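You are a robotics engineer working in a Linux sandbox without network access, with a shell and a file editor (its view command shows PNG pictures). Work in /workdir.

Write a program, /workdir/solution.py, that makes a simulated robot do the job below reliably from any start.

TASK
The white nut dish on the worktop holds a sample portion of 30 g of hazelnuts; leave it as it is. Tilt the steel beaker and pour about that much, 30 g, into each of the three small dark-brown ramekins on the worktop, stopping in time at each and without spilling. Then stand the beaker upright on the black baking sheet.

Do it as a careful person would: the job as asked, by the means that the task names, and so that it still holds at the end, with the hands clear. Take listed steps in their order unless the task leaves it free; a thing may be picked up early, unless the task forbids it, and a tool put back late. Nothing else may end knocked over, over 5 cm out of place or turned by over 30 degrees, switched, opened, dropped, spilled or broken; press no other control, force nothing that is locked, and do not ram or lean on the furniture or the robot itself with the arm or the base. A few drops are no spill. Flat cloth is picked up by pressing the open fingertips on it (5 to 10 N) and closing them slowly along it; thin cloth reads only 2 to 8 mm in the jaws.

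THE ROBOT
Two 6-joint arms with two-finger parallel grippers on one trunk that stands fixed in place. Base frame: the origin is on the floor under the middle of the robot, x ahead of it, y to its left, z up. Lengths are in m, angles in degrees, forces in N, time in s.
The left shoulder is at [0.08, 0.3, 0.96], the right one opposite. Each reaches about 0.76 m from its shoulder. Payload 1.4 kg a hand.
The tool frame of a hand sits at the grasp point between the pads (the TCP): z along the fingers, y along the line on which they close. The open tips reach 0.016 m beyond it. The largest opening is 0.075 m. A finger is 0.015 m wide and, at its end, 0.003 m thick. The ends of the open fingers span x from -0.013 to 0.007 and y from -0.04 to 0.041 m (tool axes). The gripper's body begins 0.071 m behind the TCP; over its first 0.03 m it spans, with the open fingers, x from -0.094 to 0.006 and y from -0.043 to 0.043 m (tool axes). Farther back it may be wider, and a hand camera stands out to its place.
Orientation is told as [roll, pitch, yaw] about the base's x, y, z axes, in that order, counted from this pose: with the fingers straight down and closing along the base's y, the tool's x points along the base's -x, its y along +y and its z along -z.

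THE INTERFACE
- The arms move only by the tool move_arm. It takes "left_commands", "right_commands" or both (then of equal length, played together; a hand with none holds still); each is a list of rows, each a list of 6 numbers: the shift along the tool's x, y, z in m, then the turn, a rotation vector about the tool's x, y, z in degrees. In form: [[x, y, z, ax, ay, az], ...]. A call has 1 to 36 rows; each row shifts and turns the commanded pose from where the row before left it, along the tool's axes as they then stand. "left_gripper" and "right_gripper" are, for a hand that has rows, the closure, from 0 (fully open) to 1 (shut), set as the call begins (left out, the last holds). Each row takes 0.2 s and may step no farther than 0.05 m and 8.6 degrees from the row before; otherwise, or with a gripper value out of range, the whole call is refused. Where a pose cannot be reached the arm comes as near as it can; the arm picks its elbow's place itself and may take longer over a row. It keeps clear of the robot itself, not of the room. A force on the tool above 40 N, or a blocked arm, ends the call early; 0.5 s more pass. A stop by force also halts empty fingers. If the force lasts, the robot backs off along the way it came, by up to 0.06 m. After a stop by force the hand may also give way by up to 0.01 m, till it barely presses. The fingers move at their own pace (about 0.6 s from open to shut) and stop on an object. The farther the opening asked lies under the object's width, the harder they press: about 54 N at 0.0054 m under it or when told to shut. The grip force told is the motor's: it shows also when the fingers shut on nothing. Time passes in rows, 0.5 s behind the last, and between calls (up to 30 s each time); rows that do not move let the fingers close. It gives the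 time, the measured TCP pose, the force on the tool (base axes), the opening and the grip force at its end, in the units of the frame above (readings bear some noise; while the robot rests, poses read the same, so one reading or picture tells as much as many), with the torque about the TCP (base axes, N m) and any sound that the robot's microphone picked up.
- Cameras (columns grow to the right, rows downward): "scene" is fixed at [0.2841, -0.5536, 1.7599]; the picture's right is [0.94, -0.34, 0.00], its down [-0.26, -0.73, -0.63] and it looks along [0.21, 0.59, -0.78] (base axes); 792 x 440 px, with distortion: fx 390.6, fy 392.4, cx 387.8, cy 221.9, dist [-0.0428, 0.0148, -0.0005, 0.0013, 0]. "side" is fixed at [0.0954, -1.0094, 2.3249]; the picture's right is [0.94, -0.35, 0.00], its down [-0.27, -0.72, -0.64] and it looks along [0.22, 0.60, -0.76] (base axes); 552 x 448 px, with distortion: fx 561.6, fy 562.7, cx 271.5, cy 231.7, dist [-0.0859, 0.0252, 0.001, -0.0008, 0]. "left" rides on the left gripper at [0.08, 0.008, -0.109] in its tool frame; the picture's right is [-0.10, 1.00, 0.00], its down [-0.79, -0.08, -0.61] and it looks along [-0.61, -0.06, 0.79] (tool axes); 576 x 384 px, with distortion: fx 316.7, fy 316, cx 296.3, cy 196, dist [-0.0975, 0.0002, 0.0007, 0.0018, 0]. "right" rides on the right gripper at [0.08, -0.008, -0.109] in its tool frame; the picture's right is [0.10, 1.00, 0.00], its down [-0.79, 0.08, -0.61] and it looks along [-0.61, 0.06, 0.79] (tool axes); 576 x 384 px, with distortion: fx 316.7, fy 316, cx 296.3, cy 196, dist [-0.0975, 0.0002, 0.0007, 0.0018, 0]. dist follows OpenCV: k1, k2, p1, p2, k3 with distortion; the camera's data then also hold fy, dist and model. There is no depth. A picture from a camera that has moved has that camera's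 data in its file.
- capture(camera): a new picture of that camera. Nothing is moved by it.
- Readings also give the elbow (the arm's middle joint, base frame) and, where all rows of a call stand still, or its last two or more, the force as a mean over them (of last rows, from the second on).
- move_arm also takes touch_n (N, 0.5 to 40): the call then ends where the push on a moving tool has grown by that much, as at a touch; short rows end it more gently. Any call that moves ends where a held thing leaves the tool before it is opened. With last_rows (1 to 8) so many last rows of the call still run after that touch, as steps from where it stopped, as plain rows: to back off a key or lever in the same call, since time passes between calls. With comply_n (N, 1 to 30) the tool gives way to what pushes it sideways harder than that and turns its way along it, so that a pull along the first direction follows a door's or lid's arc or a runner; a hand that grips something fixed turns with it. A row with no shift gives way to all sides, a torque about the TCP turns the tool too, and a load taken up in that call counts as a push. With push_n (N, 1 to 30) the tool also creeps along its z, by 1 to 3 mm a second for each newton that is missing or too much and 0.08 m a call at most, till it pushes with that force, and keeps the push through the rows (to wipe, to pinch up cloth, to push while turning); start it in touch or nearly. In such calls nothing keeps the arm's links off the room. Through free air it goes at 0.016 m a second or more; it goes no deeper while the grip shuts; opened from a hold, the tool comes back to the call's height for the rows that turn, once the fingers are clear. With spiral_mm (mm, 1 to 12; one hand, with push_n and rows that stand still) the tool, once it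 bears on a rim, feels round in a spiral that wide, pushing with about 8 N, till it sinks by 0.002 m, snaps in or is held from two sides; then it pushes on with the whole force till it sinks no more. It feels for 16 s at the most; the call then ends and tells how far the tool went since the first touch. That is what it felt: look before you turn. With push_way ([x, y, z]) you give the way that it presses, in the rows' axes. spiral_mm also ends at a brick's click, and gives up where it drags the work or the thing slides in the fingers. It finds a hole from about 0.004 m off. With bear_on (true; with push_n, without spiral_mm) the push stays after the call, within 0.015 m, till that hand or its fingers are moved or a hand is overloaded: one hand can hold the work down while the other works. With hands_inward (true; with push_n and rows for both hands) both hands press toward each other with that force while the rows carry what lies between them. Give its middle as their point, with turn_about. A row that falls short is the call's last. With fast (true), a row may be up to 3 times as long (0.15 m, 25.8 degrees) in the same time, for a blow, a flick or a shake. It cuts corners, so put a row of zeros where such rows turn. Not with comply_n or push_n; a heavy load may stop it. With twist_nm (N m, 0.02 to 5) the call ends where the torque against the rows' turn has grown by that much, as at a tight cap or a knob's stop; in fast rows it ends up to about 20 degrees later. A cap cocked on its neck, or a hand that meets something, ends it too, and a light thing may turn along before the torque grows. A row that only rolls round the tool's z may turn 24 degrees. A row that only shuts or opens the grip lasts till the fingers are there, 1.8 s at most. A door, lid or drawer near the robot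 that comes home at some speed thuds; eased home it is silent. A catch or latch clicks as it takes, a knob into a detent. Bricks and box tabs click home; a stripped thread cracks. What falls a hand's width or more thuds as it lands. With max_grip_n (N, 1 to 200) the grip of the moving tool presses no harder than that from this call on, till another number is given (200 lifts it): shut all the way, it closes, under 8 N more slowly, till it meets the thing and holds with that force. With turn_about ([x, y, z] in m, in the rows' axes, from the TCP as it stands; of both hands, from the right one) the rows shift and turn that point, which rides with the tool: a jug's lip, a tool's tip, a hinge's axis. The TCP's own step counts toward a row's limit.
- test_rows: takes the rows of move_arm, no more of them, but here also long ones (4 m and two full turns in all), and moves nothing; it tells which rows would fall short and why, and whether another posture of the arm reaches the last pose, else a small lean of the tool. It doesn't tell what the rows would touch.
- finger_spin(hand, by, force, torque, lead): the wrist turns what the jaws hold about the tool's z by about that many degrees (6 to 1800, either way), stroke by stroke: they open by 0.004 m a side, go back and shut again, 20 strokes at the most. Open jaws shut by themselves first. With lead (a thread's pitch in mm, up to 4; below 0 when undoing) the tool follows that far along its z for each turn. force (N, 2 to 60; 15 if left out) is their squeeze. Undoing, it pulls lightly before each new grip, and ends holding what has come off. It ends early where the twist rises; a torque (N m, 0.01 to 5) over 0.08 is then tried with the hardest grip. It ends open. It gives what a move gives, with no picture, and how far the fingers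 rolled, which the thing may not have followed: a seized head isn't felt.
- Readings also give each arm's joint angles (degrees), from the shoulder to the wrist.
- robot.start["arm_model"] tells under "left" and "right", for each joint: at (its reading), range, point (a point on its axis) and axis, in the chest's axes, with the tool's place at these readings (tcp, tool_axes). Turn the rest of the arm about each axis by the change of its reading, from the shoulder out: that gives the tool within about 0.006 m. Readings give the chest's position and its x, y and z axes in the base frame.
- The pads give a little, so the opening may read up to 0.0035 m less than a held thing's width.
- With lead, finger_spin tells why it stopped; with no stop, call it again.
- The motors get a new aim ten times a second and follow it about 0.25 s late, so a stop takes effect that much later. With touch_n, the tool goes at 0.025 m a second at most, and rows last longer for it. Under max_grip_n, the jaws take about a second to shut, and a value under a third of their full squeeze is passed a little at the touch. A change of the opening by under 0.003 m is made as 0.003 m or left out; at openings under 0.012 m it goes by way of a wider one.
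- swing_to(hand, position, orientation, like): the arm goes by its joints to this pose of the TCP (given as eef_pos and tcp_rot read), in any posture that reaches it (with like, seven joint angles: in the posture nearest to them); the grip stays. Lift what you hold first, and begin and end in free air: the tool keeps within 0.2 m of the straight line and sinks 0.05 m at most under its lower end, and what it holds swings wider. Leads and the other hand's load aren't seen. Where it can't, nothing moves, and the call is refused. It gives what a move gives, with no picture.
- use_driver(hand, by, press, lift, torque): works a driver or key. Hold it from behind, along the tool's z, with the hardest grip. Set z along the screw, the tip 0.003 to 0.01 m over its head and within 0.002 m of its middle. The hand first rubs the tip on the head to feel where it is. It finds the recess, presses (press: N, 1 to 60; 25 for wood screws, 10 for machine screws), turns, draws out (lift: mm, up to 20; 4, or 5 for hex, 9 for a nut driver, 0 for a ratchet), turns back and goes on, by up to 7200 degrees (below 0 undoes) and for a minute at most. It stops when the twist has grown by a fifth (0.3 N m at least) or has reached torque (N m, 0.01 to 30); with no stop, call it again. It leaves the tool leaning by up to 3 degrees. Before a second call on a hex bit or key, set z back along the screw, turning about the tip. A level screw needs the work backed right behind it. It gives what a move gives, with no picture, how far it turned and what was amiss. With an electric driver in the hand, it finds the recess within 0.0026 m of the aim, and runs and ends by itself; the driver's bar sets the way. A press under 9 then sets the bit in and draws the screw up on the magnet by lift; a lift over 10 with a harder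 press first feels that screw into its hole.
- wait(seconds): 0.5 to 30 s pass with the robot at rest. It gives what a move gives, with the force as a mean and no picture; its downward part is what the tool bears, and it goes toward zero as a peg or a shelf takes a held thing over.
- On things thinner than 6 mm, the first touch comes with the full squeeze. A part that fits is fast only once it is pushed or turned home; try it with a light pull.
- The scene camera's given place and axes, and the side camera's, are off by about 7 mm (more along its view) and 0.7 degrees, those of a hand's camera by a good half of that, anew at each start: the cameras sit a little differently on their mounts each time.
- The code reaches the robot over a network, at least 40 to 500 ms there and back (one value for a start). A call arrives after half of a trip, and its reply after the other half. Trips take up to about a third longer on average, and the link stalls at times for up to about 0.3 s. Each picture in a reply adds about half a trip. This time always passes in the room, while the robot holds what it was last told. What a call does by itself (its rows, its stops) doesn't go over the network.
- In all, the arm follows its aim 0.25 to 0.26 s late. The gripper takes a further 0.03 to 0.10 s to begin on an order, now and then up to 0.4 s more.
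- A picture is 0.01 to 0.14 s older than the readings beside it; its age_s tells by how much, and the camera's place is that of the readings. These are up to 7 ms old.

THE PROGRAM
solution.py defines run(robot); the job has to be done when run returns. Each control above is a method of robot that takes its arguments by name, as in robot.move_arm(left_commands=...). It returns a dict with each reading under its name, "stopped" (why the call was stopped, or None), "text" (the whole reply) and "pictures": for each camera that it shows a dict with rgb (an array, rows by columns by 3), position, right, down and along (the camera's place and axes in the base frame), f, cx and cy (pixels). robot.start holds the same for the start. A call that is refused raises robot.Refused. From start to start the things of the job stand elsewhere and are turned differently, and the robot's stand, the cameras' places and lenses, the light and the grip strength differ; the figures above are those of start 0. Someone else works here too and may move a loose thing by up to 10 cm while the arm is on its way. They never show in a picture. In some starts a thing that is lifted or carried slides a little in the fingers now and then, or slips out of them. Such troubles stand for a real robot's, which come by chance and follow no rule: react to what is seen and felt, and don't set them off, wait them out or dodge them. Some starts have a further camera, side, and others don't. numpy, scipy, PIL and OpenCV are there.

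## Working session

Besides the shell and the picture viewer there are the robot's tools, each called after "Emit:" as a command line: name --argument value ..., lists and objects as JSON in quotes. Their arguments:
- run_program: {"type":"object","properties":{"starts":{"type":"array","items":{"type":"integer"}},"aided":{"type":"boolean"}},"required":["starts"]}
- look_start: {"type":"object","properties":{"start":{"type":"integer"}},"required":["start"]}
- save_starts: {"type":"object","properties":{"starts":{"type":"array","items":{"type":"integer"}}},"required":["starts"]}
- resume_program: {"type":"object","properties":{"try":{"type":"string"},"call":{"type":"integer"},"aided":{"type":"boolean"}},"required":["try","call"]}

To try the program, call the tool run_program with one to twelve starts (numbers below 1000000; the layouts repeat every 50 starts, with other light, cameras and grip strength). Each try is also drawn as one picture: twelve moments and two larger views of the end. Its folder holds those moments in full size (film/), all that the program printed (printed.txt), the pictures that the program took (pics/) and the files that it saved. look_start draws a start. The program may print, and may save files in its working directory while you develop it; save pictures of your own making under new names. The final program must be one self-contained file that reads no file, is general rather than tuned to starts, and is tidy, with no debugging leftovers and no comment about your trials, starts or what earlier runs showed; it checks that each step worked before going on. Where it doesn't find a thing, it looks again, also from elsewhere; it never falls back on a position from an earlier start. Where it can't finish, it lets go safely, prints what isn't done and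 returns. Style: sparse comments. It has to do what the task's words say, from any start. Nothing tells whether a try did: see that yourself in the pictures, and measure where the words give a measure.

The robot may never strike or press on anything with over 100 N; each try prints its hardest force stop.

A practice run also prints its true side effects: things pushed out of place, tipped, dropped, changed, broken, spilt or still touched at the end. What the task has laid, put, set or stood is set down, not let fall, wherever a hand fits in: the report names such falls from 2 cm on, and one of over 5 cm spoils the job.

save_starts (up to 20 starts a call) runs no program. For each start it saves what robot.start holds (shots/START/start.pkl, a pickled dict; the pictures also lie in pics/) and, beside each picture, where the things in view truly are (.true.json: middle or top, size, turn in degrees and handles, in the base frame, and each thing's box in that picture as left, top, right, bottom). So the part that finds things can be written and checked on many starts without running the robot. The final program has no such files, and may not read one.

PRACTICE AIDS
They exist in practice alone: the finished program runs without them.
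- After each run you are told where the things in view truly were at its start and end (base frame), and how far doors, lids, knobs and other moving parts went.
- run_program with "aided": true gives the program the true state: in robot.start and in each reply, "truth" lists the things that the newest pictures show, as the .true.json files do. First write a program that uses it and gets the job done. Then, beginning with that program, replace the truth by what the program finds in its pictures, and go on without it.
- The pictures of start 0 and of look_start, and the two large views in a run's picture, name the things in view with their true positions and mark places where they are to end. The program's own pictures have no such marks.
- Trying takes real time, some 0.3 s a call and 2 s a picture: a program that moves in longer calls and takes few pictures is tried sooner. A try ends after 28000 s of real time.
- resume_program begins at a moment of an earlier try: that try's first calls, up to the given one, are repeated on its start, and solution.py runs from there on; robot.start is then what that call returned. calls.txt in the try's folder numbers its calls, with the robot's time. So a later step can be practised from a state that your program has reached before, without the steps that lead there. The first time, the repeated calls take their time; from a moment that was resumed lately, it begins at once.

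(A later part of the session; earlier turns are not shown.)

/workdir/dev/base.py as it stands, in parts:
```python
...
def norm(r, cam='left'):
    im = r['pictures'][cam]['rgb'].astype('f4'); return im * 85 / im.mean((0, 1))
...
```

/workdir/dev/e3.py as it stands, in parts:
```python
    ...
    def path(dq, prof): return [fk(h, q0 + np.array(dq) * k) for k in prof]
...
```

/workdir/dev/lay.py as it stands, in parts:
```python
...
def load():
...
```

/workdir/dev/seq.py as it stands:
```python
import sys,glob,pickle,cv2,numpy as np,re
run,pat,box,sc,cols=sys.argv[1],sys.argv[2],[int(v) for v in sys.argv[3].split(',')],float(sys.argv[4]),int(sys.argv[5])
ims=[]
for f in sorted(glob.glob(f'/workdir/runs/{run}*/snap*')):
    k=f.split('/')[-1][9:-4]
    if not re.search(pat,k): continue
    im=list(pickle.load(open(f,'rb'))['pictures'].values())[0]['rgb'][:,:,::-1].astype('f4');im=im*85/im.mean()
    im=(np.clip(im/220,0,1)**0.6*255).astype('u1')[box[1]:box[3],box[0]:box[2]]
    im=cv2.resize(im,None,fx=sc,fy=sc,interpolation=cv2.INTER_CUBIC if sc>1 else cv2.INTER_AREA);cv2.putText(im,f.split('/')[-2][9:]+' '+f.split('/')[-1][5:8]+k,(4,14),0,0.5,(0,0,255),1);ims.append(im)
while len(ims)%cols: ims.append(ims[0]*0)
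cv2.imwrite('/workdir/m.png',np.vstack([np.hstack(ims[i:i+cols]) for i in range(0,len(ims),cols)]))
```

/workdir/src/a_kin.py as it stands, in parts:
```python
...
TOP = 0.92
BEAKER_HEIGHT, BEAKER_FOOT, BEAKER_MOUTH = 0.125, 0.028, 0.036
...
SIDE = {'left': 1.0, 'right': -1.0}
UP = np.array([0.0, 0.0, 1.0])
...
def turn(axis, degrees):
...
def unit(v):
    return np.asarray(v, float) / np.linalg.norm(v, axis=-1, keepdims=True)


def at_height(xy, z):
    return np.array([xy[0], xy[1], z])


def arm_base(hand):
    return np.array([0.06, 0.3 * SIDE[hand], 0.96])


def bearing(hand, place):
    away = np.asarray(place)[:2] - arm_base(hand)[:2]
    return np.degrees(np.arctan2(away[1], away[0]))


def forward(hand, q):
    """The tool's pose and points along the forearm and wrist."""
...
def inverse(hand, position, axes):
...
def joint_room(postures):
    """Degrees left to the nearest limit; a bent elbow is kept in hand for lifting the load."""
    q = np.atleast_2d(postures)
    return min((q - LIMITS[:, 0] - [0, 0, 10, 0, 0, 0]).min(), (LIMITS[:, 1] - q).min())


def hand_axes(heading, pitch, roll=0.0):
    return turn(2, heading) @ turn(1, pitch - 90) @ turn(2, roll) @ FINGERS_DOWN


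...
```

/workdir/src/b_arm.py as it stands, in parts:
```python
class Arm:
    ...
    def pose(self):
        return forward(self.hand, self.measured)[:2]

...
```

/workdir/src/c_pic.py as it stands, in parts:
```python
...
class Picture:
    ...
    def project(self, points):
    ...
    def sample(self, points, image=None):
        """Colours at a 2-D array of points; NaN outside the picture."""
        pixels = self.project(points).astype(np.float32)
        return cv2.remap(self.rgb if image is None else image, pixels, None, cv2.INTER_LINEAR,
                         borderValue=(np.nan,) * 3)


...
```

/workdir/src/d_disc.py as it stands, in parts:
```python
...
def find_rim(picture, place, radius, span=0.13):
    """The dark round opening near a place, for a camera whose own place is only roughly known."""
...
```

View /workdir/m.png

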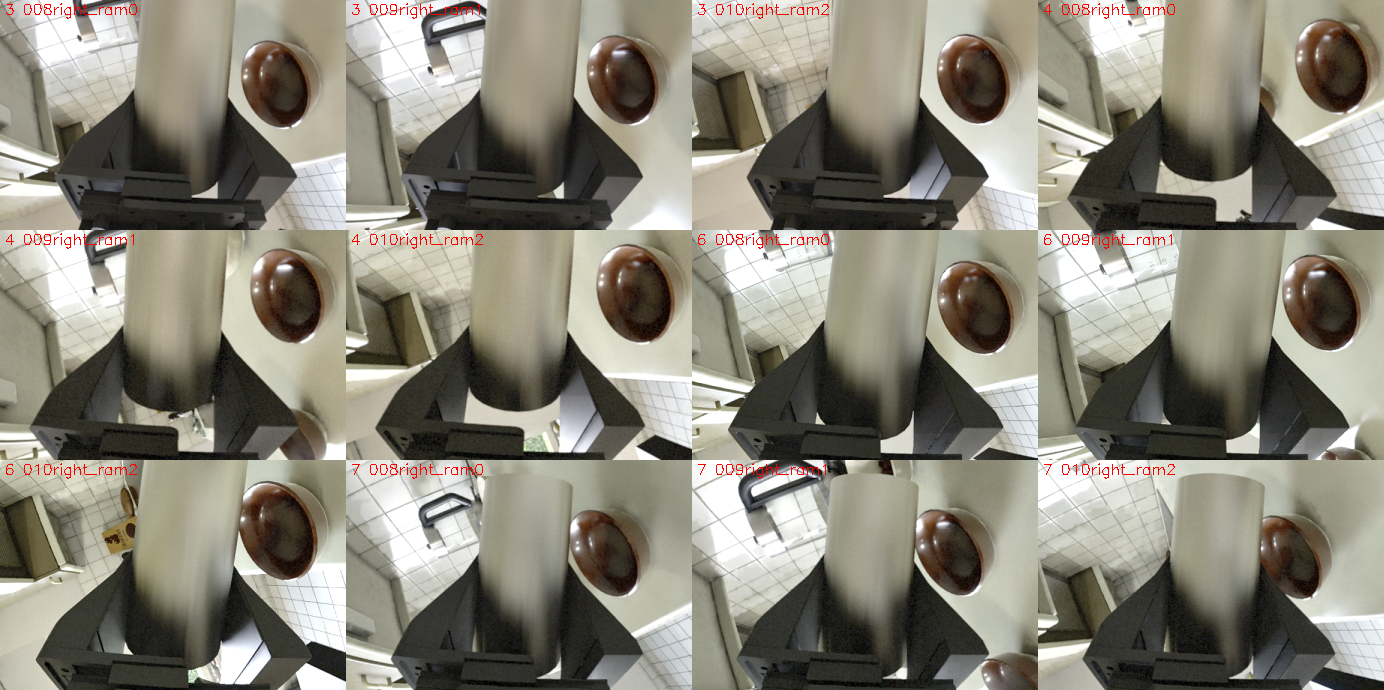

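```bash
cd /workdir; python dev/seq.py 013 'look|far|pre|_at' 0,0,576,384 0.65 4 && echo ok; cat runs/013_start7/printed.txt | cut -c1-220 | tail -32
```

```text
ok
   !! 1 move_arm None ["left hand out of reach, approached as far as the arm can: row 4 (row 4: the arm would meet the robot's body; short by 0.003 m and 1.0 degrees)", "left joints allow a turn about the tool's z of: [1
   !! 2 move_arm None ["right joints allow a turn about the tool's z of: [110.0, -110.0]"]
park       call 2 t 3 real 4 dq [-0.1 -0.4 -0.3  1.2 -0.3 -0.5] miss [ 4.   0.7 -1.3] load 0.000 open 0.0749
[20.8282 14.7164 84.8376  5.5663 -7.1465 88.0747] 28.425260848812897
   !! 5 move_arm None ["right joints allow a turn about the tool's z of: [200.0, -20.0]"]
look       call 5 t 8 real 17 dq [ 0.2  1.  -0.5  0.  -0.3 -0.1] miss [-3.3 -2.3  5. ] load 0.000 open 0.0749
   !! 7 move_arm None ["right joints allow a turn about the tool's z of: [120.0, -120.0]"]
far        call 7 t 12 real 26 dq [-0.1  0.7 -0.2 -0.4  0.  -0.3] miss [-2.8  0.2  2.6] load 0.000 open 0.0749
   !! 9 move_arm None ["right joints allow a turn about the tool's z of: [120.0, -120.0]"]
pre        call 9 t 14 real 31 dq [-0.2  0.5  0.   0.1  0.1 -0.2] miss [-0.5  1.6  4.8] load 0.000 open 0.0749
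   !! 10 move_arm None ["right joints allow a turn about the tool's z of: [120.0, -110.0]"]
   !! 11 move_arm None ["right joints allow a turn about the tool's z of: [120.0, -120.0]"]
   !! 12 move_arm None ["right joints allow a turn about the tool's z of: [120.0, -120.0]"]
pre        call 12 t 17 real 37 dq [-0.1 -0.   0.2  0.2  0.2  0.2] miss [1.  1.  2.3] load 0.000 open 0.0749
   !! 14 move_arm None ["right joints allow a turn about the tool's z of: [120.0, -110.0]"]
at         call 14 t 19 real 42 dq [-0.1 -0.4  0.7 -0.6  0.3  0.2] miss [ 1.1  0.9 -0.6] load 0.000 open 0.0749
   !! 16 move_arm None ["right joints allow a turn about the tool's z of: [120.0, -110.0]"]
shut       call 16 t 21 real 50 dq [-0.2 -0.3 -0.1  0.4  0.6  0.6] miss [ 0.4  1.2 -2.2] load 0.000 open 0.0624
   !! 17 move_arm None ["right joints allow a turn about the tool's z of: [120.0, -110.0]"]
lift       call 17 t 22 real 56 dq [-0.2 -0.1  0.4  0.3  0.4  0.4] miss [1.4 1.8 4.1] load 0.270 open 0.0624
[{'name': 'steel beaker', 'centre': [0.637, -0.166, 1.055], 'size': [0.072, 0.072, 0.125], 'yaw': 41.0, 'tilt': 3, 'foot_top_z': [0.99, 1.12]}] [ 0.6269 -0.1662  1.0759]
   !! 19 move_arm None ["right joints allow a turn about the tool's z of: [190.0, -40.0]"]
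ram        call 19 t 26 real 71 dq [-0.2 -0.3  0.   0.3  0.1  0. ] miss [ 0.5  1.8 -0.7] load 0.297 open 0.0612
[{'name': 'steel beaker', 'centre': [0.467, -0.138, 1.04], 'size': [0.072, 0.072, 0.125], 'yaw': 64.0, 'tilt': 64, 'foot_top_z': [0.966, 1.113]}] [ 0.4586 -0.1392  1.068 ]
   !! 21 move_arm None ["right joints allow a turn about the tool's z of: [190.0, -40.0]"]
ram        call 21 t 28 real 81 dq [ 0.  -0.8  1.1 -0.4  0.3  0. ] miss [ 2.8  0.8 -1.4] load 0.311 open 0.0612
[{'name': 'steel beaker', 'centre': [0.629, 0.005, 1.039], 'size': [0.072, 0.072, 0.125], 'yaw': 70.0, 'tilt': 64, 'foot_top_z': [0.966, 1.113]}] [0.6197 0.0048 1.0687]
   !! 23 move_arm None ["right joints allow a turn about the tool's z of: [190.0, -40.0]"]
ram        call 23 t 30 real 89 dq [-0.3 -0.2  0.   0.7  0.  -0.2] miss [-0.7  3.3  1.7] load 0.295 open 0.0612
[{'name': 'steel beaker', 'centre': [0.482, 0.05, 1.034], 'size': [0.072, 0.072, 0.125], 'yaw': 82.0, 'tilt': 63, 'foot_top_z': [0.961, 1.108]}] [0.4753 0.0509 1.0657]
   !! 25 move_arm None ["right joints allow a turn about the tool's z of: [190.0, -40.0]"]
   !! 26 move_arm None ["right joints allow a turn about the tool's z of: [240.0, -10.0]"]
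```

View /workdir/m.png

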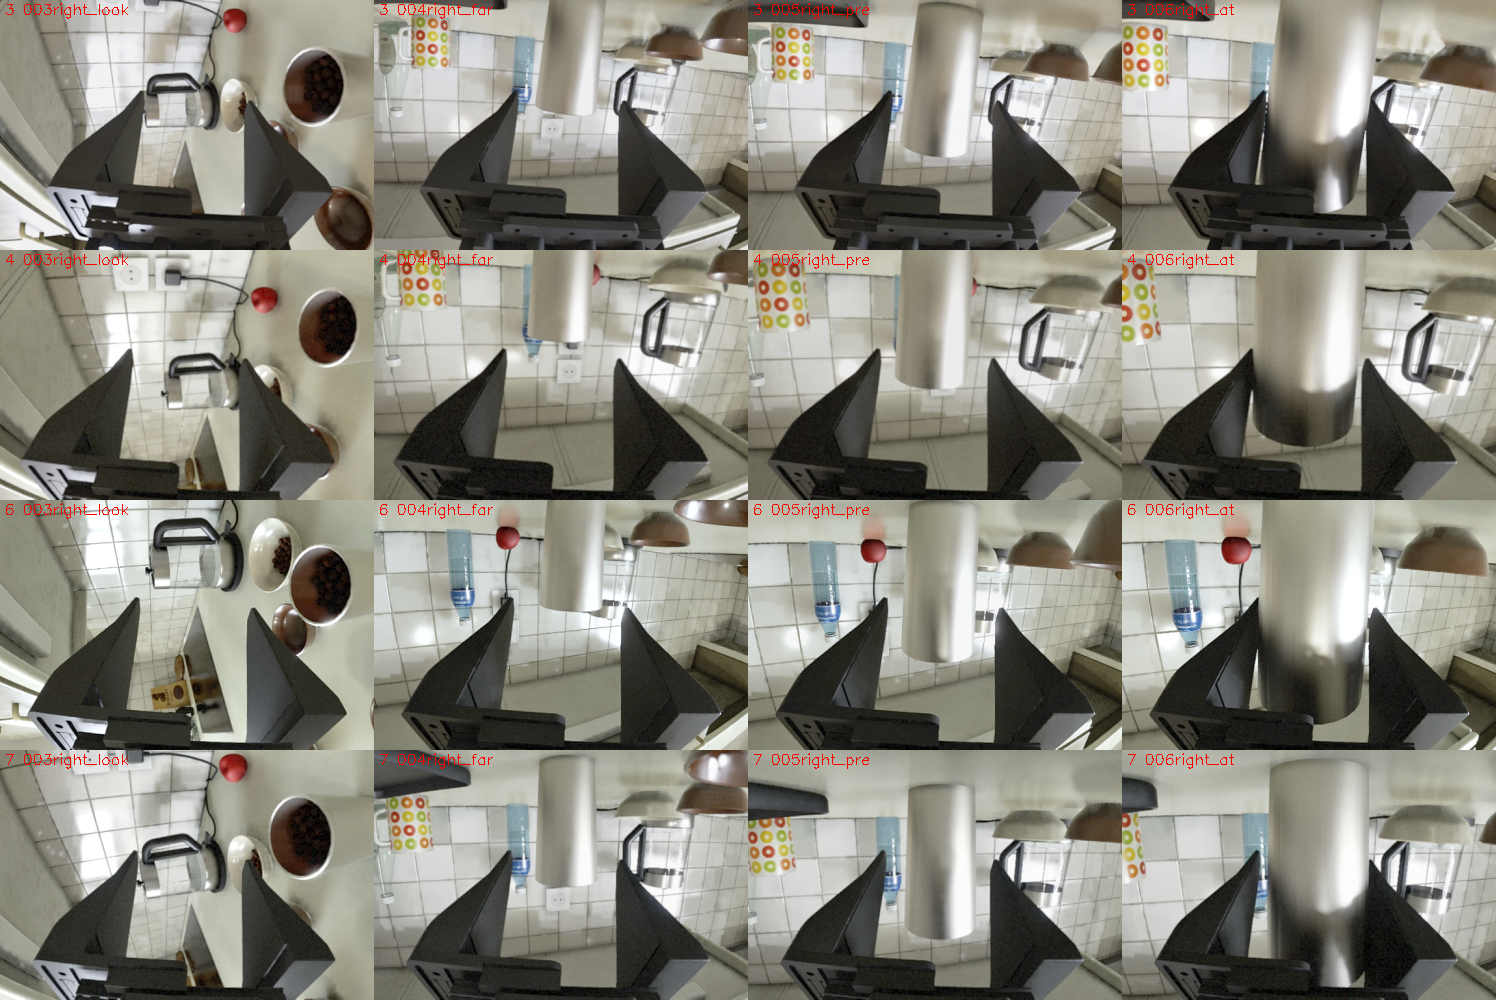

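```bash
cd /workdir; for r in 008 009 010 011 012; do echo $r; ls runs/${r}_start0 | grep snap | sed 's/snap_//;s/.pkl//' | tr '\n' ' '; echo; done
```

```text
008
001_left_60 002_left_62 003_left_64 004_left_66 005_left_68 006_left_70 007_left_72 008_left_74 009_left_76 010_left_78 011_left_80 012_left_82 013_left_84 014_left_86 015_left_88 016_left_90 017_left_90-0 018_left_90-1 019_left_90-2 020_left_90-3 021_left_90-4 022_left_90-5 023_left_90-6 024_left_90-7 025_left_90-8 026_left_90-9 027_left_90-10 028_left_90-11 029_left_90-12 030_left_90-13 031_left_90-14 032_left_90-15 033_left_90-16 034_left_90-17 035_left_90-18 036_left_90-19 037_left_90-20 038_left_90-21 039_left_90-22 040_left_90-23 041_left_90-24 042_left_91 043_left_91-0 044_left_91-1 045_left_91-2 046_left_91-3 047_left_91-4 048_left_91-5 049_left_91-6 050_left_91-7 051_left_91-8 052_left_91-9 053_left_91-10 054_left_91-11 055_left_91-12 056_left_92 057_left_92-0 058_left_92-1 059_left_92-2 060_left_92-3 061_left_92-4 062_left_92-5 063_left_92-6 064_left_92-7 065_left_92-8 066_left_93 067_left_93-0 068_left_93-1 069_left_93-2 070_left_93-3 071_left_94 072_left_94-0 073_left_94-1 074_left_94-2 075_left_94-3 076_left_95 077_left_95-0 078_left_95-1 079_left_95-2 080_left_95-3 081_left_95-4 082_left_95-5 083_left_95-6 084_left_96 085_left_96-0 086_left_96-1 087_left_96-2 088_left_96-3 089_left_96-4 090_left_96-5 091_left_96-6 092_left_96-7 093_left_96-8 094_left_96-9 095_left_96-10 096_left_96-11 097_left_96-12 098_left_96-13 099_left_96-14 100_left_96-15 101_left_96-16 102_left_96-17 103_left_97 104_left_97-0 105_left_98 106_left_98-0 107_left_98-1 108_left_98-2 109_left_98-3 110_left_98-4 111_left_98-5 112_left_98-6 113_left_98-7 114_left_98-8 115_left_98-9 116_left_98-10 117_left_98-11 118_left_98-12 119_left_98-13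 120_left_98-14 121_left_98-15 122_left_98-16 123_left_98-17 124_left_98-18 125_left_98-19 126_left_98-20 127_left_98-21 128_left_98-22 129_left_98-23 130_left_98-24 131_left_99 132_left_99-0 133_left_99-1 134_left_99-2 135_left_99-3 136_left_99-4 137_left_100 138_left_100-0 139_left_100-1 140_left_100-2 141_left_100-3 142_left_100-4 143_left_100-5 144_left_100-6 145_left_100-7 146_left_100-8 147_left_100-9 148_left_100-10 149_left_100-11 150_left_100-12 151_left_100-13 152_left_100-14 153_left_100-15 154_left_100-16 155_left_100-17 156_left_100-18 157_left_100-19 158_left_100-20 159_left_100-21 160_left_100-22 161_left_100-23 162_left_100-24 163_left_101 164_left_101-0 165_left_101-1 166_left_101-2 167_left_101-3 168_left_101-4 169_left_101-5 170_left_101-6 171_left_101-7 172_left_101-8 173_left_101-9 174_left_101-10 175_left_101-11 176_left_101-12 177_left_101-13 178_left_102 179_left_102-0 180_left_102-1 181_left_102-2 182_left_102-3 183_left_102-4 184_left_102-5 185_left_102-6 186_left_102-7 187_left_102-8 188_left_102-9 189_left_102-10 190_left_102-11 191_left_102-12 192_left_102-13 193_left_102-14 194_left_102-15 195_left_102-16 196_left_102-17 197_left_102-18 198_left_102-19 199_left_102-20 200_left_102-21 201_left_102-22 202_left_102-23 203_left_102-24 204_left_103 205_left_103-0 206_left_103-1 207_left_103-2 208_left_103-3 209_left_103-4 210_left_103-5 211_left_103-6 212_left_103-7 213_left_103-8 214_left_103-9 215_left_103-10 216_left_103-11 217_left_103-12 218_left_103-13 219_left_103-14 220_left_103-15 221_left_103-16 222_left_103-17 223_left_103-18 224_left_103-19 225_left_103-20 226_left_103-21 227_left_103-22 228_left_103-23 229_left_103-24 230_left_104 231_left_104-0 232_left_104-1 233_left_104-2 234_left_104-3 235_left_104-4 236_left_104-5 237_left_105 238_left_105-0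 239_left_105-1 240_left_105-2 241_left_105-3 242_left_105-4 243_left_106 244_left_106-0 245_left_106-1 246_left_106-2 247_left_106-3 248_left_107 249_left_107-0 250_left_107-1 251_left_107-2 252_left_107-3 253_left_107-4 254_left_107-5 255_left_107-6 256_left_108 257_left_108-0 258_left_108-1 259_left_108-2 260_left_109 261_left_109-0 262_left_109-1 263_left_109-2 264_left_109-3 265_left_109-4 266_left_110 267_left_110-0 268_left_110-1 269_left_110-2 270_left_110-3 271_left_110-4 272_left_110-5 273_left_110-6 274_left_110-7 275_left_110-8 276_left_110-9 277_left_110-10 278_left_110-11 279_left_110-12 280_left_110-13 281_left_110-14 282_left_111 283_left_111-0 284_left_112 285_left_112-0 286_left_112-1 287_left_112-2 288_left_113 289_left_113-0 290_left_113-1 291_left_113-2 292_left_113-3 293_left_113-4 294_left_113-5 295_left_114 296_left_114-0 
009
001_left_70 002_left_84 003_left_84-1 004_left_86 005_left_86-1 006_left_88 007_left_88-1 008_left_90 009_left_90-1 010_left_92 011_left_92-1 012_left_94 013_left_94-1 014_left_96 015_left_96-1 016_left_98 017_left_98-1 018_left_100 019_left_100-1 020_left_102 021_left_102-1 
010
001_left_90 002_left_90-1 003_left_94 004_left_94-1 005_left_96 006_left_96-1 007_left_97 008_left_97-1 009_left_98 010_left_98-1 011_left_99 012_left_99-1 013_left_100 014_left_100-1 015_left_101 016_left_101-1 017_left_102 018_left_102-1 019_left_103 020_left_103-1 021_left_104 022_left_104-1 023_left_away 024_left_away 025_left_away 026_scene_away 027_side_away 028_left_top 029_left_top 030_left_top 031_left_near 032_left_near 033_left_near 
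011
001_left_end 
012
001_left_end 
```

```bash
cd /workdir; python dev/seq.py 010 'top$|near$' 0,0,576,384 0.9 3 && echo ok
```

```text
ok
```

View /workdir/m.png

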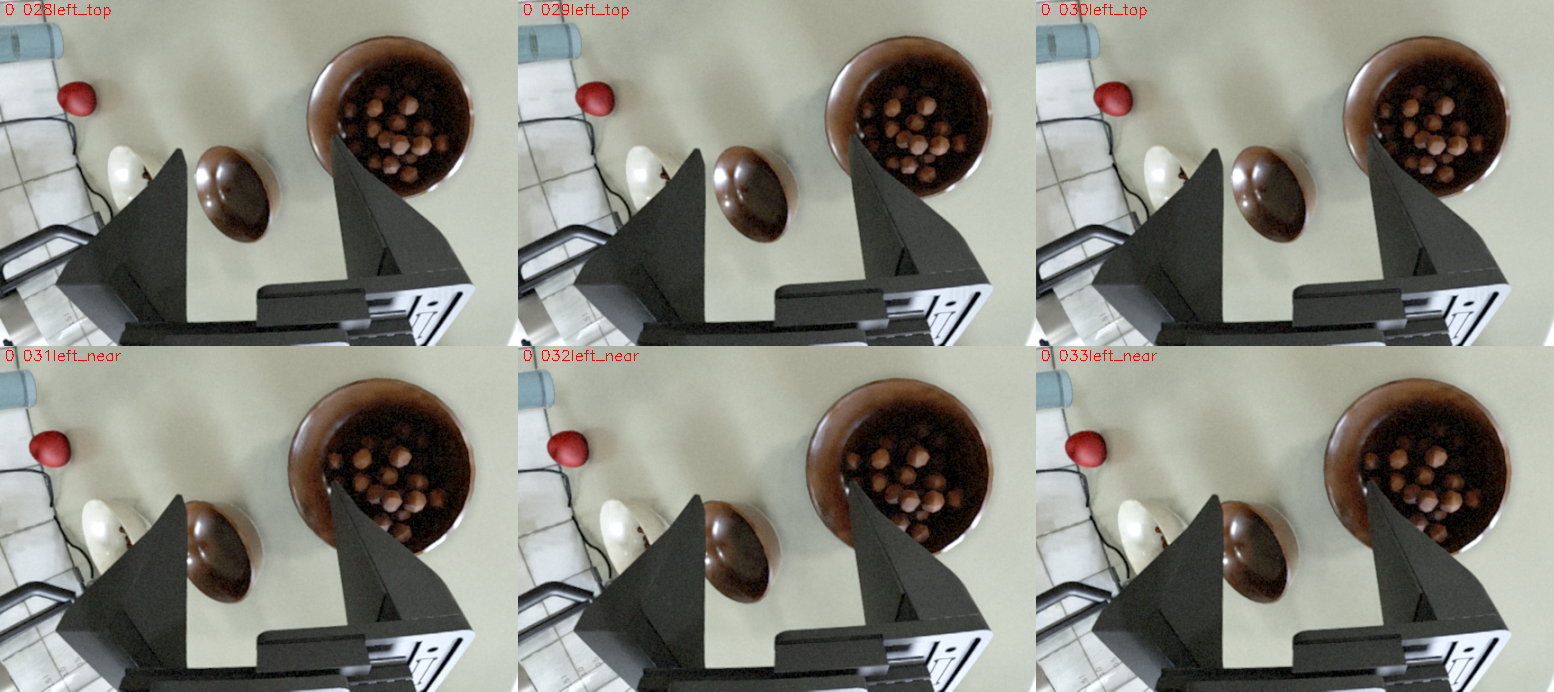

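```bash
cd /workdir; cat dev/geo.py; python - <<'E'
import sys; sys.path.insert(0,'dev')
from lay import *
Ls=load()
for s in [0,1,2,13,15,18,21]:
    print(s,[(t['name'],t['centre'],t['size']) for t in Ls[s]['all'] if t['name'] not in('ramekin',) and 'drawer' not in t['name']])
E
```

```text
def turn(k, deg):
    a = np.radians(deg); c, s = np.cos(a), np.sin(a)
    M = np.zeros(np.shape(a) + (3, 3)); i, j = (k + 1) % 3, (k + 2) % 3
    M[..., k, k] = 1; M[..., i, i] = M[..., j, j] = c; M[..., j, i] = s; M[..., i, j] = -s
    return M

def chain(hand, q):
    q = np.asarray(q, float)
    A = turn(2, q[..., 0])
    sh = np.array([0.06, 0.3 * SIDE[hand], 0.96]) + A @ [0.02, 0, 0]
    A = A @ turn(1, q[..., 1]); el = sh + A @ [0, 0, UPPER]
    A = A @ turn(1, q[..., 2] - 90); j4 = el + A @ [0.245, 0, 0.06]; e2 = el + A @ [0.03, 0, 0.06]
    A = A @ turn(1, q[..., 3] - 90); w = j4 + A @ [0, 0, -0.074]; blk = w + A @ [0.05, 0, 0]
    R = A @ turn(0, q[..., 4]) @ turn(2, q[..., 5]) @ DOWN_POSE
    links = np.stack([(sh + el) / 2, el, e2] + [e2 + (j4 - e2) * t for t in (.25, .5, .75, 1)] + [(j4 + blk) / 2, blk], -2)
    return w + R @ [0.044, 0, 0.1663], R, links
LINK_R = np.array([.05, .05, .05, .04, .04, .038, .04, .036, .04])

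def hand_balls(hand, opening):
    g = opening / 2; B = []
    for s in (-1, 1):
        B += [(-.003, s * (g + .002), .008, .009), (-.004, s * (g + .003), -.01, .011), (0, s * (g + .004), -.032, .013), (-.022, s * (g + .004), -.035, .012),
              (.006, s * (g + .004), -.058, .015), (-.02, s * (g + .004), -.058, .014), (-.042, s * (g + .004), -.06, .013)]
        B += [(x, s * .031, -.085, .016) for x in (-.08, -.055, -.03, -.005)]
    B += [(x, 0, -.087, .016) for x in (-.08, -.055, -.03, -.005)]
    B += [(-.044, 0, z, .034) for z in (-.115, -.14, -.166)]
    B += [(*CAM_AT[hand] + [.004, 0, -.008], .018), (.05, 0, -.125, .01), (.02, 0, -.13, .01)]
    return np.array(B)

def body(hand, q, opening):
    p, R, links = chain(hand, q); B = hand_balls(hand, opening)
    return np.concatenate([p[..., None, :] + B[:, :3] @ np.swapaxes(R, -1, -2), links], -2), np.r_[B[:, 3], LINK_R]

def gap(a, b):
    d = np.linalg.norm(a[0][..., :, None, :] - b[0], axis=-1) - a[1][:, None] - b[1]
    return d.min((-1, -2))

def seg_gap(p, q, b):
    d = (q - p)[..., None, :]; t = np.clip(((b[0] - p[..., None, :]) * d).sum(-1) / (d * d).sum(-1), 0, 1)
    return (np.linalg.norm(p[..., None, :] + t[..., None] * d - b[0], axis=-1) - b[1]).min(-1)

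def cam_axes(hand):
    s = SIDE[hand]
    return np.array([[-0.10 * s, 1, 0], [-0.79, -0.08 * s, -0.61], [-0.61, -0.06 * s, 0.79]])

def beaker_balls(p, R, grip):
    B = R @ grip[1].T; m = p - B @ grip[0]
    return np.array([m - B[:, 2] * d for d in (.012, .04, .07, .1)]), np.array([.038, .035, .033, .034])

def view_search(hand, c, other, away, opening=0.0, n=600000, seed=0, low=0.985):
    rng = np.random.default_rng(seed)
    yaw = np.degrees(np.arctan2(c[1] - .3 * SIDE[hand], c[0] - .06))
    q = rng.uniform([yaw - 30, -20, 20, -10, -84, -114], [yaw + 30, 70, 140, 84, 84, 114], (n, 6))
    p, R, _ = chain(hand, q); e = p + R @ CAM_AT[hand]; d = c - e; L = np.linalg.norm(d, axis=1)
    x = np.einsum('ni,nij->nj', d, R) @ cam_axes(hand).T; u, v = x[:, 0] / x[:, 2], x[:, 1] / x[:, 2]
    rad = .046 / x[:, 2]
    ok = (x[:, 2] > .05) & (L < .33) & (-d[:, 2] / L > .7) & (abs(u) + rad < .88) & (v - rad > -.56) & (v + rad < .35) & ((v + rad < -.12) | (abs(u) - rad > .1 + (v + rad + .12) * .9))
    q, e, d, L, u, v = [a[ok] for a in (q, e, d, L, u, v)]
    b = body(hand, q, opening)
    g = gap(b, other); lo = (b[0][..., 2] - b[1]).min(-1)
    ring = c + .03 * np.array([[np.cos(a), np.sin(a), 0.3] for a in np.arange(8) * np.pi / 4])
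    seen = np.mean([np.clip(seg_gap(e, np.broadcast_to(t, e.shape), other) / .004 + .5, 0, 1) for t in ring], 0)
    el = np.degrees(np.arcsin(-d[:, 2] / L))
    score = -L * 8 + seen * 2 + np.minimum(el, 70) / 50 - 100 * np.maximum(0, .03 - g) - 100 * np.maximum(0, low - lo)
    for i in np.argsort(-score)[:4]: print('view', q[i].round(), 'L %.3f el %.0f seen %.2f gap %.3f low %.3f uv %.2f %.2f' % (L[i], el[i], seen[i], g[i], lo[i], u[i], v[i]), e[i])
    return q[np.argmax(score)]
0 [('steel beaker', [0.697, -0.036, 0.983], [0.072, 0.072, 0.125]), ('small baking sheet', [0.643, -0.268, 0.929], [0.24, 0.18, 0.018])]
1 [('steel beaker', [0.709, -0.105, 0.983], [0.072, 0.072, 0.125]), ('small baking sheet', [0.611, -0.32, 0.93], [0.24, 0.18, 0.018])]
2 [('steel beaker', [0.716, -0.059, 0.983], [0.072, 0.072, 0.125]), ('small baking sheet', [0.618, -0.251, 0.93], [0.24, 0.18, 0.018])]
13 [('steel beaker', [0.8, -0.069, 0.983], [0.072, 0.072, 0.125]), ('small baking sheet', [0.682, -0.356, 0.93], [0.24, 0.18, 0.018])]
15 [('steel beaker', [0.776, -0.024, 0.983], [0.072, 0.072, 0.125]), ('small baking sheet', [0.614, -0.254, 0.93], [0.24, 0.18, 0.018])]
18 [('steel beaker', [0.753, 0.019, 0.983], [0.072, 0.072, 0.125]), ('small baking sheet', [0.709, -0.198, 0.93], [0.24, 0.18, 0.018])]
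21 [('steel beaker', [0.758, -0.144, 0.983], [0.072, 0.072, 0.125]), ('small baking sheet', [0.532, -0.347, 0.929], [0.24, 0.18, 0.018])]
```

```bash
mkdir -p /workdir/dev && cd /workdir && cat > dev/p1.py <<'E'
import sys; sys.path.insert(0,'dev')
exec(open('src/a_kin.py').read()); exec(open('src/e_plan.py').read())
from lay import load
np.set_printoptions(precision=3,suppress=True,linewidth=170)
def reach(hand,g,h,room=0,eta=0):
    for d in np.arange(.8,.4,-.001):
        p=arm_base(hand)+[d,0,0]; p[2]=TOP+h; R=hand_axes(eta,g); q=inverse(hand,p,R)
        if joint_room(q)>=room and np.linalg.norm(forward(hand,q)[0]-p)<1e-4: return d
for g,h in [(30,.095),(25,.09),(22,.09),(20,.09),(17,.09),(15,.095),(10,.1),(8,.105),(5,.11),(2,.11)]:
    print(g,h,'clear %.3f'%(h-.08*np.cos(np.radians(g))+.109*np.sin(np.radians(g))-.018),reach('right',g,h),reach('right',g,h,-8),reach('right',g,h,0,20))
def sheet_gap(p,S):
    c=np.array(S['centre'][:2]); R=turn(2,S['yaw'])[:2,:2]; d=np.abs((p[...,:2]-c)@R)-[.12,.09]
    return np.linalg.norm(np.maximum(d,0),axis=-1)
def clear(hand,spot,hd,g,h,L):
    R=hand_axes(hd,g); p=at_height(spot,TOP+h); pts=p-np.outer([0,.035,.07],R[:,2])+R@[.084,0,-.117]
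    rams=np.array([r['centre'] for r in L['ram']])
    side=np.linalg.norm(pts[:,None,:2]-rams[:,:2],axis=-1)-.045-.02; up=pts[:,2:]-.018-.961
    c=np.maximum(side*.6,up).min()
    c=min(c,np.maximum((sheet_gap(pts,L['sheet'][0])-.02)*.6,pts[:,2]-.018-.938).min())
    q=np.array([inverse(hand,p-R[:,2]*b,R) for b in (0,.07)])
    ok=np.linalg.norm(forward(hand,q[0])[0]-p)<1e-4
    return min(c,(joint_room(q)+5)*.003) if ok else -1
def best(hand,spot,L,G=(20,)):
    return max((min(clear(hand,spot,bearing(hand,spot)+e,g,.09,L),.025)-abs(e)*1e-4,e,g) for e in range(-45,46,15) for g in G)
for s,L in load().items():
    b=np.array(L['beaker'][0]['centre']); rams=np.array([r['centre'] for r in L['ram']])
    out=[]
    for x in np.arange(rams[:,0].min()+.01,.72,.02):
        for y in np.arange(-.24,.2,.02):
            p=np.array([x,y]); own=min(np.linalg.norm(rams[:,:2]-p,axis=1).min()-.045-.032,sheet_gap(p,L['sheet'][0])-.028)
            if own<.02 or max(np.hypot(x-.06,y+.3),np.hypot(x-.06,y-.3))>.72 or y>rams[:,1].min(): continue
            l,r=best('left',p,L),best('right',p,L)
            out.append((min(own*.6,l[0],r[0]),x,y,own,*l,*r))
    print(s,'far %.2f'%np.hypot(rams[:,0]-.06,rams[:,1]+.3).max(),np.array(best('right',b,L)),np.array(max(out)) if out else None)
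E
time python dev/p1.py
```

```text
30 0.095 clear 0.062 0.6729999999999999 0.6749999999999999 0.6609999999999999
25 0.09 clear 0.046 0.695 0.698 0.6829999999999999
22 0.09 clear 0.039 0.706 0.709 0.694
20 0.09 clear 0.034 0.713 0.716 0.701
17 0.09 clear 0.027 0.723 0.726 0.711
15 0.095 clear 0.028 0.728 0.731 0.716
10 0.1 clear 0.022 0.741 0.744 0.728
8 0.105 clear 0.023 0.745 0.747 0.732
5 0.11 clear 0.022 0.75 0.753 0.738
2 0.11 clear 0.016 0.757 0.759 0.744
0 far 0.72 [ 0.025  0.    20.   ] [ 0.025  0.528 -0.08   0.045  0.025  0.    20.     0.025  0.    20.   ]
1 far 0.81 [  0.024 -15.     20.   ] [ 0.025  0.534 -0.12   0.049  0.025  0.    20.     0.025  0.    20.   ]
2 far 0.87 [  0.024 -15.     20.   ] [ 0.025  0.597 -0.04   0.079  0.025  0.    20.     0.025  0.    20.   ]
3 far 0.68 [  0.024 -15.     20.   ] [ 0.024  0.5   -0.16   0.043  0.024 15.    20.     0.025  0.    20.   ]
4 far 0.65 [ 0.015  0.    20.   ] [ 0.015  0.657 -0.08   0.048  0.015  0.    20.     0.021 45.    20.   ]
5 far 0.78 [-1.  0. 20.] [ 0.025  0.566 -0.18   0.053  0.025  0.    20.     0.025  0.    20.   ]
6 far 0.71 [ 0.024  0.    20.   ] [  0.024   0.437  -0.12    0.041   0.025   0.     20.      0.024 -15.     20.   ]
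7 far 0.65 [ 0.024 15.    20.   ] [ 0.024  0.471 -0.24   0.05   0.024 15.    20.     0.025  0.    20.   ]
9 far 0.74 [ 0.017 15.    20.   ] [  0.022   0.582  -0.04    0.037   0.022  30.     20.      0.024 -15.     20.   ]
10 far 0.67 [  0.023 -15.     20.   ] [  0.022   0.586  -0.12    0.093   0.022  30.     20.      0.024 -15.     20.   ]
12 far 0.76 [ 0.024  0.    20.   ] [ 0.024  0.504 -0.12   0.054  0.024 15.    20.     0.025  0.    20.   ]
13 far 0.76 [-1.  0. 20.] [ 0.025  0.579 -0.14   0.061  0.025  0.    20.     0.025  0.    20.   ]
14 far 0.68 [ 0.015  0.    20.   ] [  0.013   0.623  -0.08    0.024   0.013 -30.     20.      0.016   0.     20.   ]
15 far 0.83 [-1.  0. 20.] [ 0.025  0.626 -0.06   0.052  0.025  0.    20.     0.025  0.    20.   ]
16 far 0.69 [ 0.025  0.    20.   ] [ 0.025  0.516 -0.14   0.049  0.025  0.    20.     0.025  0.    20.   ]
17 far 0.67 [ 0.025  0.    20.   ] [ 0.025  0.442 -0.14   0.057  0.025  0.    20.     0.025  0.    20.   ]
18 far 0.86 [-1.  0. 20.] [ 0.025  0.615 -0.     0.048  0.025  0.    20.     0.025  0.    20.   ]
19 far 0.78 [ 0.025  0.    20.   ] [ 0.025  0.552 -0.16   0.053  0.025  0.    20.     0.025  0.    20.   ]
20 far 0.67 [  0.019 -15.     20.   ] [ 0.024  0.4   -0.1    0.04   0.025  0.    20.     0.025  0.    20.   ]
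21 far 0.77 [ 0.006  0.    20.   ] [ 0.017  0.623 -0.12   0.028  0.025  0.    20.     0.025  0.    20.   ]
22 far 0.74 [ 0.025  0.    20.   ] [ 0.025  0.575 -0.14   0.051  0.025  0.    20.     0.025  0.    20.   ]
23 far 0.66 [ 0.025  0.    20.   ] [ 0.024  0.457 -0.2    0.041  0.024  0.    20.     0.025  0.    20.   ]
24 far 0.70 [ 0.025  0.    20.   ] [  0.022   0.553  -0.14    0.038   0.022  30.     20.      0.024 -15.     20.   ]
25 far 0.70 [ 0.025  0.    20.   ] [  0.024   0.552  -0.16    0.05    0.024  15.     20.      0.024 -15.     20.   ]
26 far 0.77 [ 0.025  0.    20.   ] [ 0.025  0.548 -0.1    0.058  0.025  0.    20.     0.025  0.    20.   ]
27 far 0.64 [  0.024 -15.     20.   ] [ 0.024  0.464 -0.18   0.04   0.024 15.    20.     0.025  0.    20.   ]
28 far 0.69 [ 0.014 15.    20.   ] [ 0.013  0.663 -0.08   0.083  0.013  0.    20.     0.014 15.    20.   ]
29 far 0.72 [ 0.025  0.    20.   ] [ 0.016  0.57  -0.18   0.027  0.024 15.    20.     0.025  0.    20.   ]
30 far 0.71 [ 0.025  0.    20.   ] [ 0.025  0.502 -0.16   0.046  0.025  0.    20.     0.025  0.    20.   ]
31 far 0.80 [-1.  0. 20.] [ 0.025  0.572 -0.06   0.058  0.025  0.    20.     0.025  0.    20.   ]
32 far 0.72 [  0.017 -30.     20.   ] [  0.021   0.579  -0.08    0.042   0.021  45.     20.      0.024 -15.     20.   ]
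33 far 0.66 [ 0.014 15.    20.   ] [  0.012   0.602  -0.14    0.034   0.018 -15.     20.      0.012  30.     20.   ]
34 far 0.66 [ 0.025  0.    20.   ] [ 0.025  0.484 -0.2    0.065  0.025  0.    20.     0.025  0.    20.   ]
35 far 0.74 [ 0.025  0.    20.   ] [ 0.024  0.56  -0.16   0.048  0.024 15.    20.     0.025  0.    20.   ]
36 far 0.77 [ 0.025  0.    20.   ] [ 0.025  0.571 -0.08   0.071  0.025  0.    20.     0.025  0.    20.   ]
37 far 0.70 [ 0.019  0.    20.   ] [ 0.025  0.477 -0.08   0.055  0.025  0.    20.     0.025  0.    20.   ]
38 far 0.68 [ 0.025  0.    20.   ] [ 0.025  0.505 -0.16   0.055  0.025  0.    20.     0.025  0.    20.   ]
39 far 0.73 [ 0.025  0.    20.   ] [ 0.025  0.515 -0.08   0.09   0.025  0.    20.     0.025  0.    20.   ]
real	0m13.972s
user	0m12.850s
sys	0m0.481s
```

```bash
cd /workdir && cat > src/d_side.py <<'E'


def find_outline(picture, mouth):
    """The middle of the standing beaker's mouth, from its outline seen from the side near a given place."""
    shade = cv2.GaussianBlur(np.log(picture.rgb + 12), (0, 0), 0.9)
    slopes = [np.abs(cv2.Sobel(shade, cv2.CV_32F, *way)).mean(-1) / 8 for way in ((1, 0), (0, 1))]
    toward = unit((picture.eye - mouth) * [1, 1, 0])
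    across = np.cross(UP, toward)
    depths, bends = np.linspace(0.004, 0.1, 25)[:, None], np.radians(np.linspace(-60, 60, 25))[:, None]
    radii = BEAKER_MOUTH - (BEAKER_MOUTH - BEAKER_FOOT) * depths / BEAKER_HEIGHT

    def scores(guesses, blur):
        middle = (mouth + guesses[:, :3] @ [toward, across, UP])[:, None]
        lean, ray = guesses[:, 3, None, None] / BEAKER_HEIGHT, (picture.eye - middle) * [1, 1, 0]
        sine = radii / np.linalg.norm(ray, axis=-1, keepdims=True)
        axis = middle - depths * (UP + lean * across) + radii * sine * unit(ray)
        half = radii * np.sqrt(1 - sine ** 2) * np.cross(UP, unit(ray))
        lip = middle + BEAKER_MOUTH * (np.cos(bends) * toward + np.sin(bends) * (across - lean * UP))
        edges = [cv2.GaussianBlur(np.tanh(slope / 0.04), (0, 0), blur) for slope in slopes]
        return np.stack([np.nan_to_num(picture.sample(points, edges[k]), nan=0.3).mean(1)
                         for points, k in ((axis - half, 0), (axis + half, 0), (lip, 1))], 1)

    dice, best, spread = np.random.default_rng(0), np.zeros(4), np.array([0.006, 0.005, 0.007, 0.004])
    for narrowing, blur in ((1, 2), (0.4, 1), (0.12, 0.6)):
        guesses = best + dice.normal(size=(20000, 4)) * spread * narrowing
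        parts = scores(guesses, blur)
        pick = (parts.sum(1) - 0.02 * ((guesses / spread) ** 2).sum(1)).argmax()
        best = guesses[pick]
    picture.note = best, parts[pick]
    return mouth + best[:3] @ [toward, across, UP] if parts[pick].mean() > 0.45 else None


def fingertip_offset(pictures, position, axes):
    """How far along the tool's y the last picture shows the open fingertips from where they should be."""
    picture = pictures[-1]
    bright = np.max([p.rgb.mean(-1) / np.percentile(p.rgb, 70) for p in pictures], 0)
    shifts, ups = np.arange(-0.012, 0.012, 0.00025), np.arange(-0.02, 0.02, 0.0005)
    tips = []
    for side in (-1, 1):
        x, y = np.meshgrid(ups, side * 0.039 + shifts, indexing='ij')
        dark = picture.sample(position + np.stack([x, y, 0 * x + 0.016], -1) @ axes.T, bright.astype(np.float32)) < 0.4
        rows = np.flatnonzero(dark.any(1))
        if len(rows) < 10 or rows[-1] == len(ups) - 1:
            return 0.0
        tips.append(shifts[np.nonzero(dark[rows[-1] - 5:rows[-1] + 1])[1]].mean())
    picture.tips = tips
    return np.mean(tips) if abs(tips[0] - tips[1]) < 0.005 else 0.0
E
cat > dev/lib.py <<'E'
import pickle,glob,sys,re
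for _f in ['a_kin','b_arm','c_pic','d_disc','d_side','e_plan']: exec(open(f'/workdir/src/{_f}.py').read())
np.set_printoptions(precision=4,suppress=True,linewidth=170)
def snap(f):
    d=pickle.load(open(f,'rb')); cam=list(d['pictures'])[0]; P=Picture(d['pictures'][cam]); P.d=d; P.cam=cam
    if cam in SIDE:
        s=SIDE[cam]; a=d['readings'][cam+'_joint angles']; P.q=np.array([-s*a[0],a[1],a[3],a[4],s*(a[5]-90),s*a[6]]); P.pose=forward(cam,P.q)[:2]
    return P
def one(run,pat): return snap(glob.glob(f'{run}/snap*{pat}.pkl')[0])
def show(P,g=0.6):
    im=P.rgb[:,:,::-1]*85/P.rgb.mean(); return np.ascontiguousarray((np.clip(im/220,0,1)**g*255).astype('u1'))
def dots(im,P,pts,c=(0,255,0),s=1):
    for p in P.project(np.reshape(pts,(-1,3))): cv2.circle(im,(int(p[0]*s*8+4*(s-1)),int(p[1]*s*8+4*(s-1))),8,c,-1,shift=3)
def sheet(ims,cols,f='/workdir/m.png',scale=1):
    ims=[cv2.resize(i,None,fx=scale,fy=scale,interpolation=cv2.INTER_AREA if scale<1 else cv2.INTER_CUBIC) for i in ims]
    while len(ims)%cols: ims.append(ims[0]*0)
    cv2.imwrite(f,np.vstack([np.hstack(ims[i:i+cols]) for i in range(0,len(ims),cols)]))
E
cat > dev/t1.py <<'E'
exec(open('/workdir/dev/lib.py').read())
import time
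ims=[]
for run in sorted(glob.glob('runs/013*')):
    Lk=one(run,'look'); b=[t for t in Lk.d['truth'] if t['name']=='steel beaker'][0]['centre']
    rim=find_rim(Lk,at_height(b,1.045),0.034); print(run,'true',b,'look',rim.place,rim.quality)
    for tag in ('far','pre'):
        P=one(run,tag); t=time.time(); m=find_outline(P,rim.place); off=fingertip_offset([Lk,P],*P.pose)
        print('  ',tag,m,P.note,'%.1fs'%(time.time()-t),'off %.4f'%off,np.array(getattr(P,'tips',0)))
        im=show(P); a=np.radians(np.arange(0,360,8))
        if m is not None:
            for z,r in((0,.036),(.125,.028)): dots(im,P,m+np.stack([r*np.cos(a),r*np.sin(a),0*a-z],1))
        dots(im,P,P.pose[0]+np.array([[0,.039,.016],[0,-.039,.016]])@P.pose[1].T,(0,0,255))
        ims.append(im[:300,130:460])
sheet(ims,4)
E
python dev/t1.py
```

```text
runs/013_start3 true [0.581, -0.151, 0.983] look [ 0.5929 -0.1452  1.0375] 1.0
   far [ 0.5966 -0.1474  1.047 ] (array([-0.0027,  0.0033,  0.0095,  0.0035]), array([0.8918, 0.9895, 0.8794], dtype=float32)) 1.3s off 0.0000 [ 0.0067 -0.0074]
   pre [ 0.5927 -0.1492  1.048 ] (array([0.0015, 0.0037, 0.0105, 0.0029]), array([0.8822, 0.9684, 0.8141], dtype=float32)) 1.2s off 0.0000 [ 0.0022 -0.006 ]
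runs/013_start4 true [0.675, -0.162, 0.983] look [ 0.6827 -0.1656  1.0294] 0.9861111111111112
   far [ 0.6917 -0.1698  1.0294] (array([-0.0078,  0.0062,  0.0001, -0.0037]), array([0.8925, 0.8839, 0.9418], dtype=float32)) 1.0s off 0.0000 [-0.0059  0.0005]
   pre [ 0.6847 -0.1659  1.0327] (array([-0.0018,  0.0008,  0.0034, -0.004 ]), array([0.8849, 0.8704, 0.7957], dtype=float32)) 1.1s off 0.0000 [-0.0056  0.0007]
runs/013_start6 true [0.609, -0.034, 0.983] look [ 0.6145 -0.0367  1.0447] 1.0
   far [ 0.6096 -0.0336  1.0462] (array([ 0.0029, -0.0051,  0.0015, -0.002 ]), array([0.8854, 0.8048, 0.9678], dtype=float32)) 1.1s off 0.0000 [-0.0004  0.0066]
   pre [ 0.6074 -0.0319  1.0479] (array([ 0.0042, -0.0075,  0.0032, -0.0058]), array([0.8364, 0.8192, 0.8904], dtype=float32)) 1.3s off 0.0000 [-0.0006  0.0058]
runs/013_start7 true [0.638, -0.162, 0.983] look [ 0.6417 -0.1573  1.0669] 1.0
   far [ 0.6447 -0.1572  1.0775] (array([-0.0029,  0.0007,  0.0106, -0.0078]), array([0.9117, 0.9773, 0.8445], dtype=float32)) 1.3s off 0.0000 [-0.0016  0.0037]
   pre [ 0.6371 -0.156   1.0772] (array([ 0.004 , -0.0026,  0.0103, -0.008 ]), array([0.8778, 0.9331, 0.7717], dtype=float32)) 1.3s off 0.0000 [-0.0021  0.0059]
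```

```bash
cd /workdir && cat >> dev/t1.py <<'E'
sheet(ims,4,scale=1.15)
E
python dev/t1.py >/dev/null && echo ok
```

```text
ok
```

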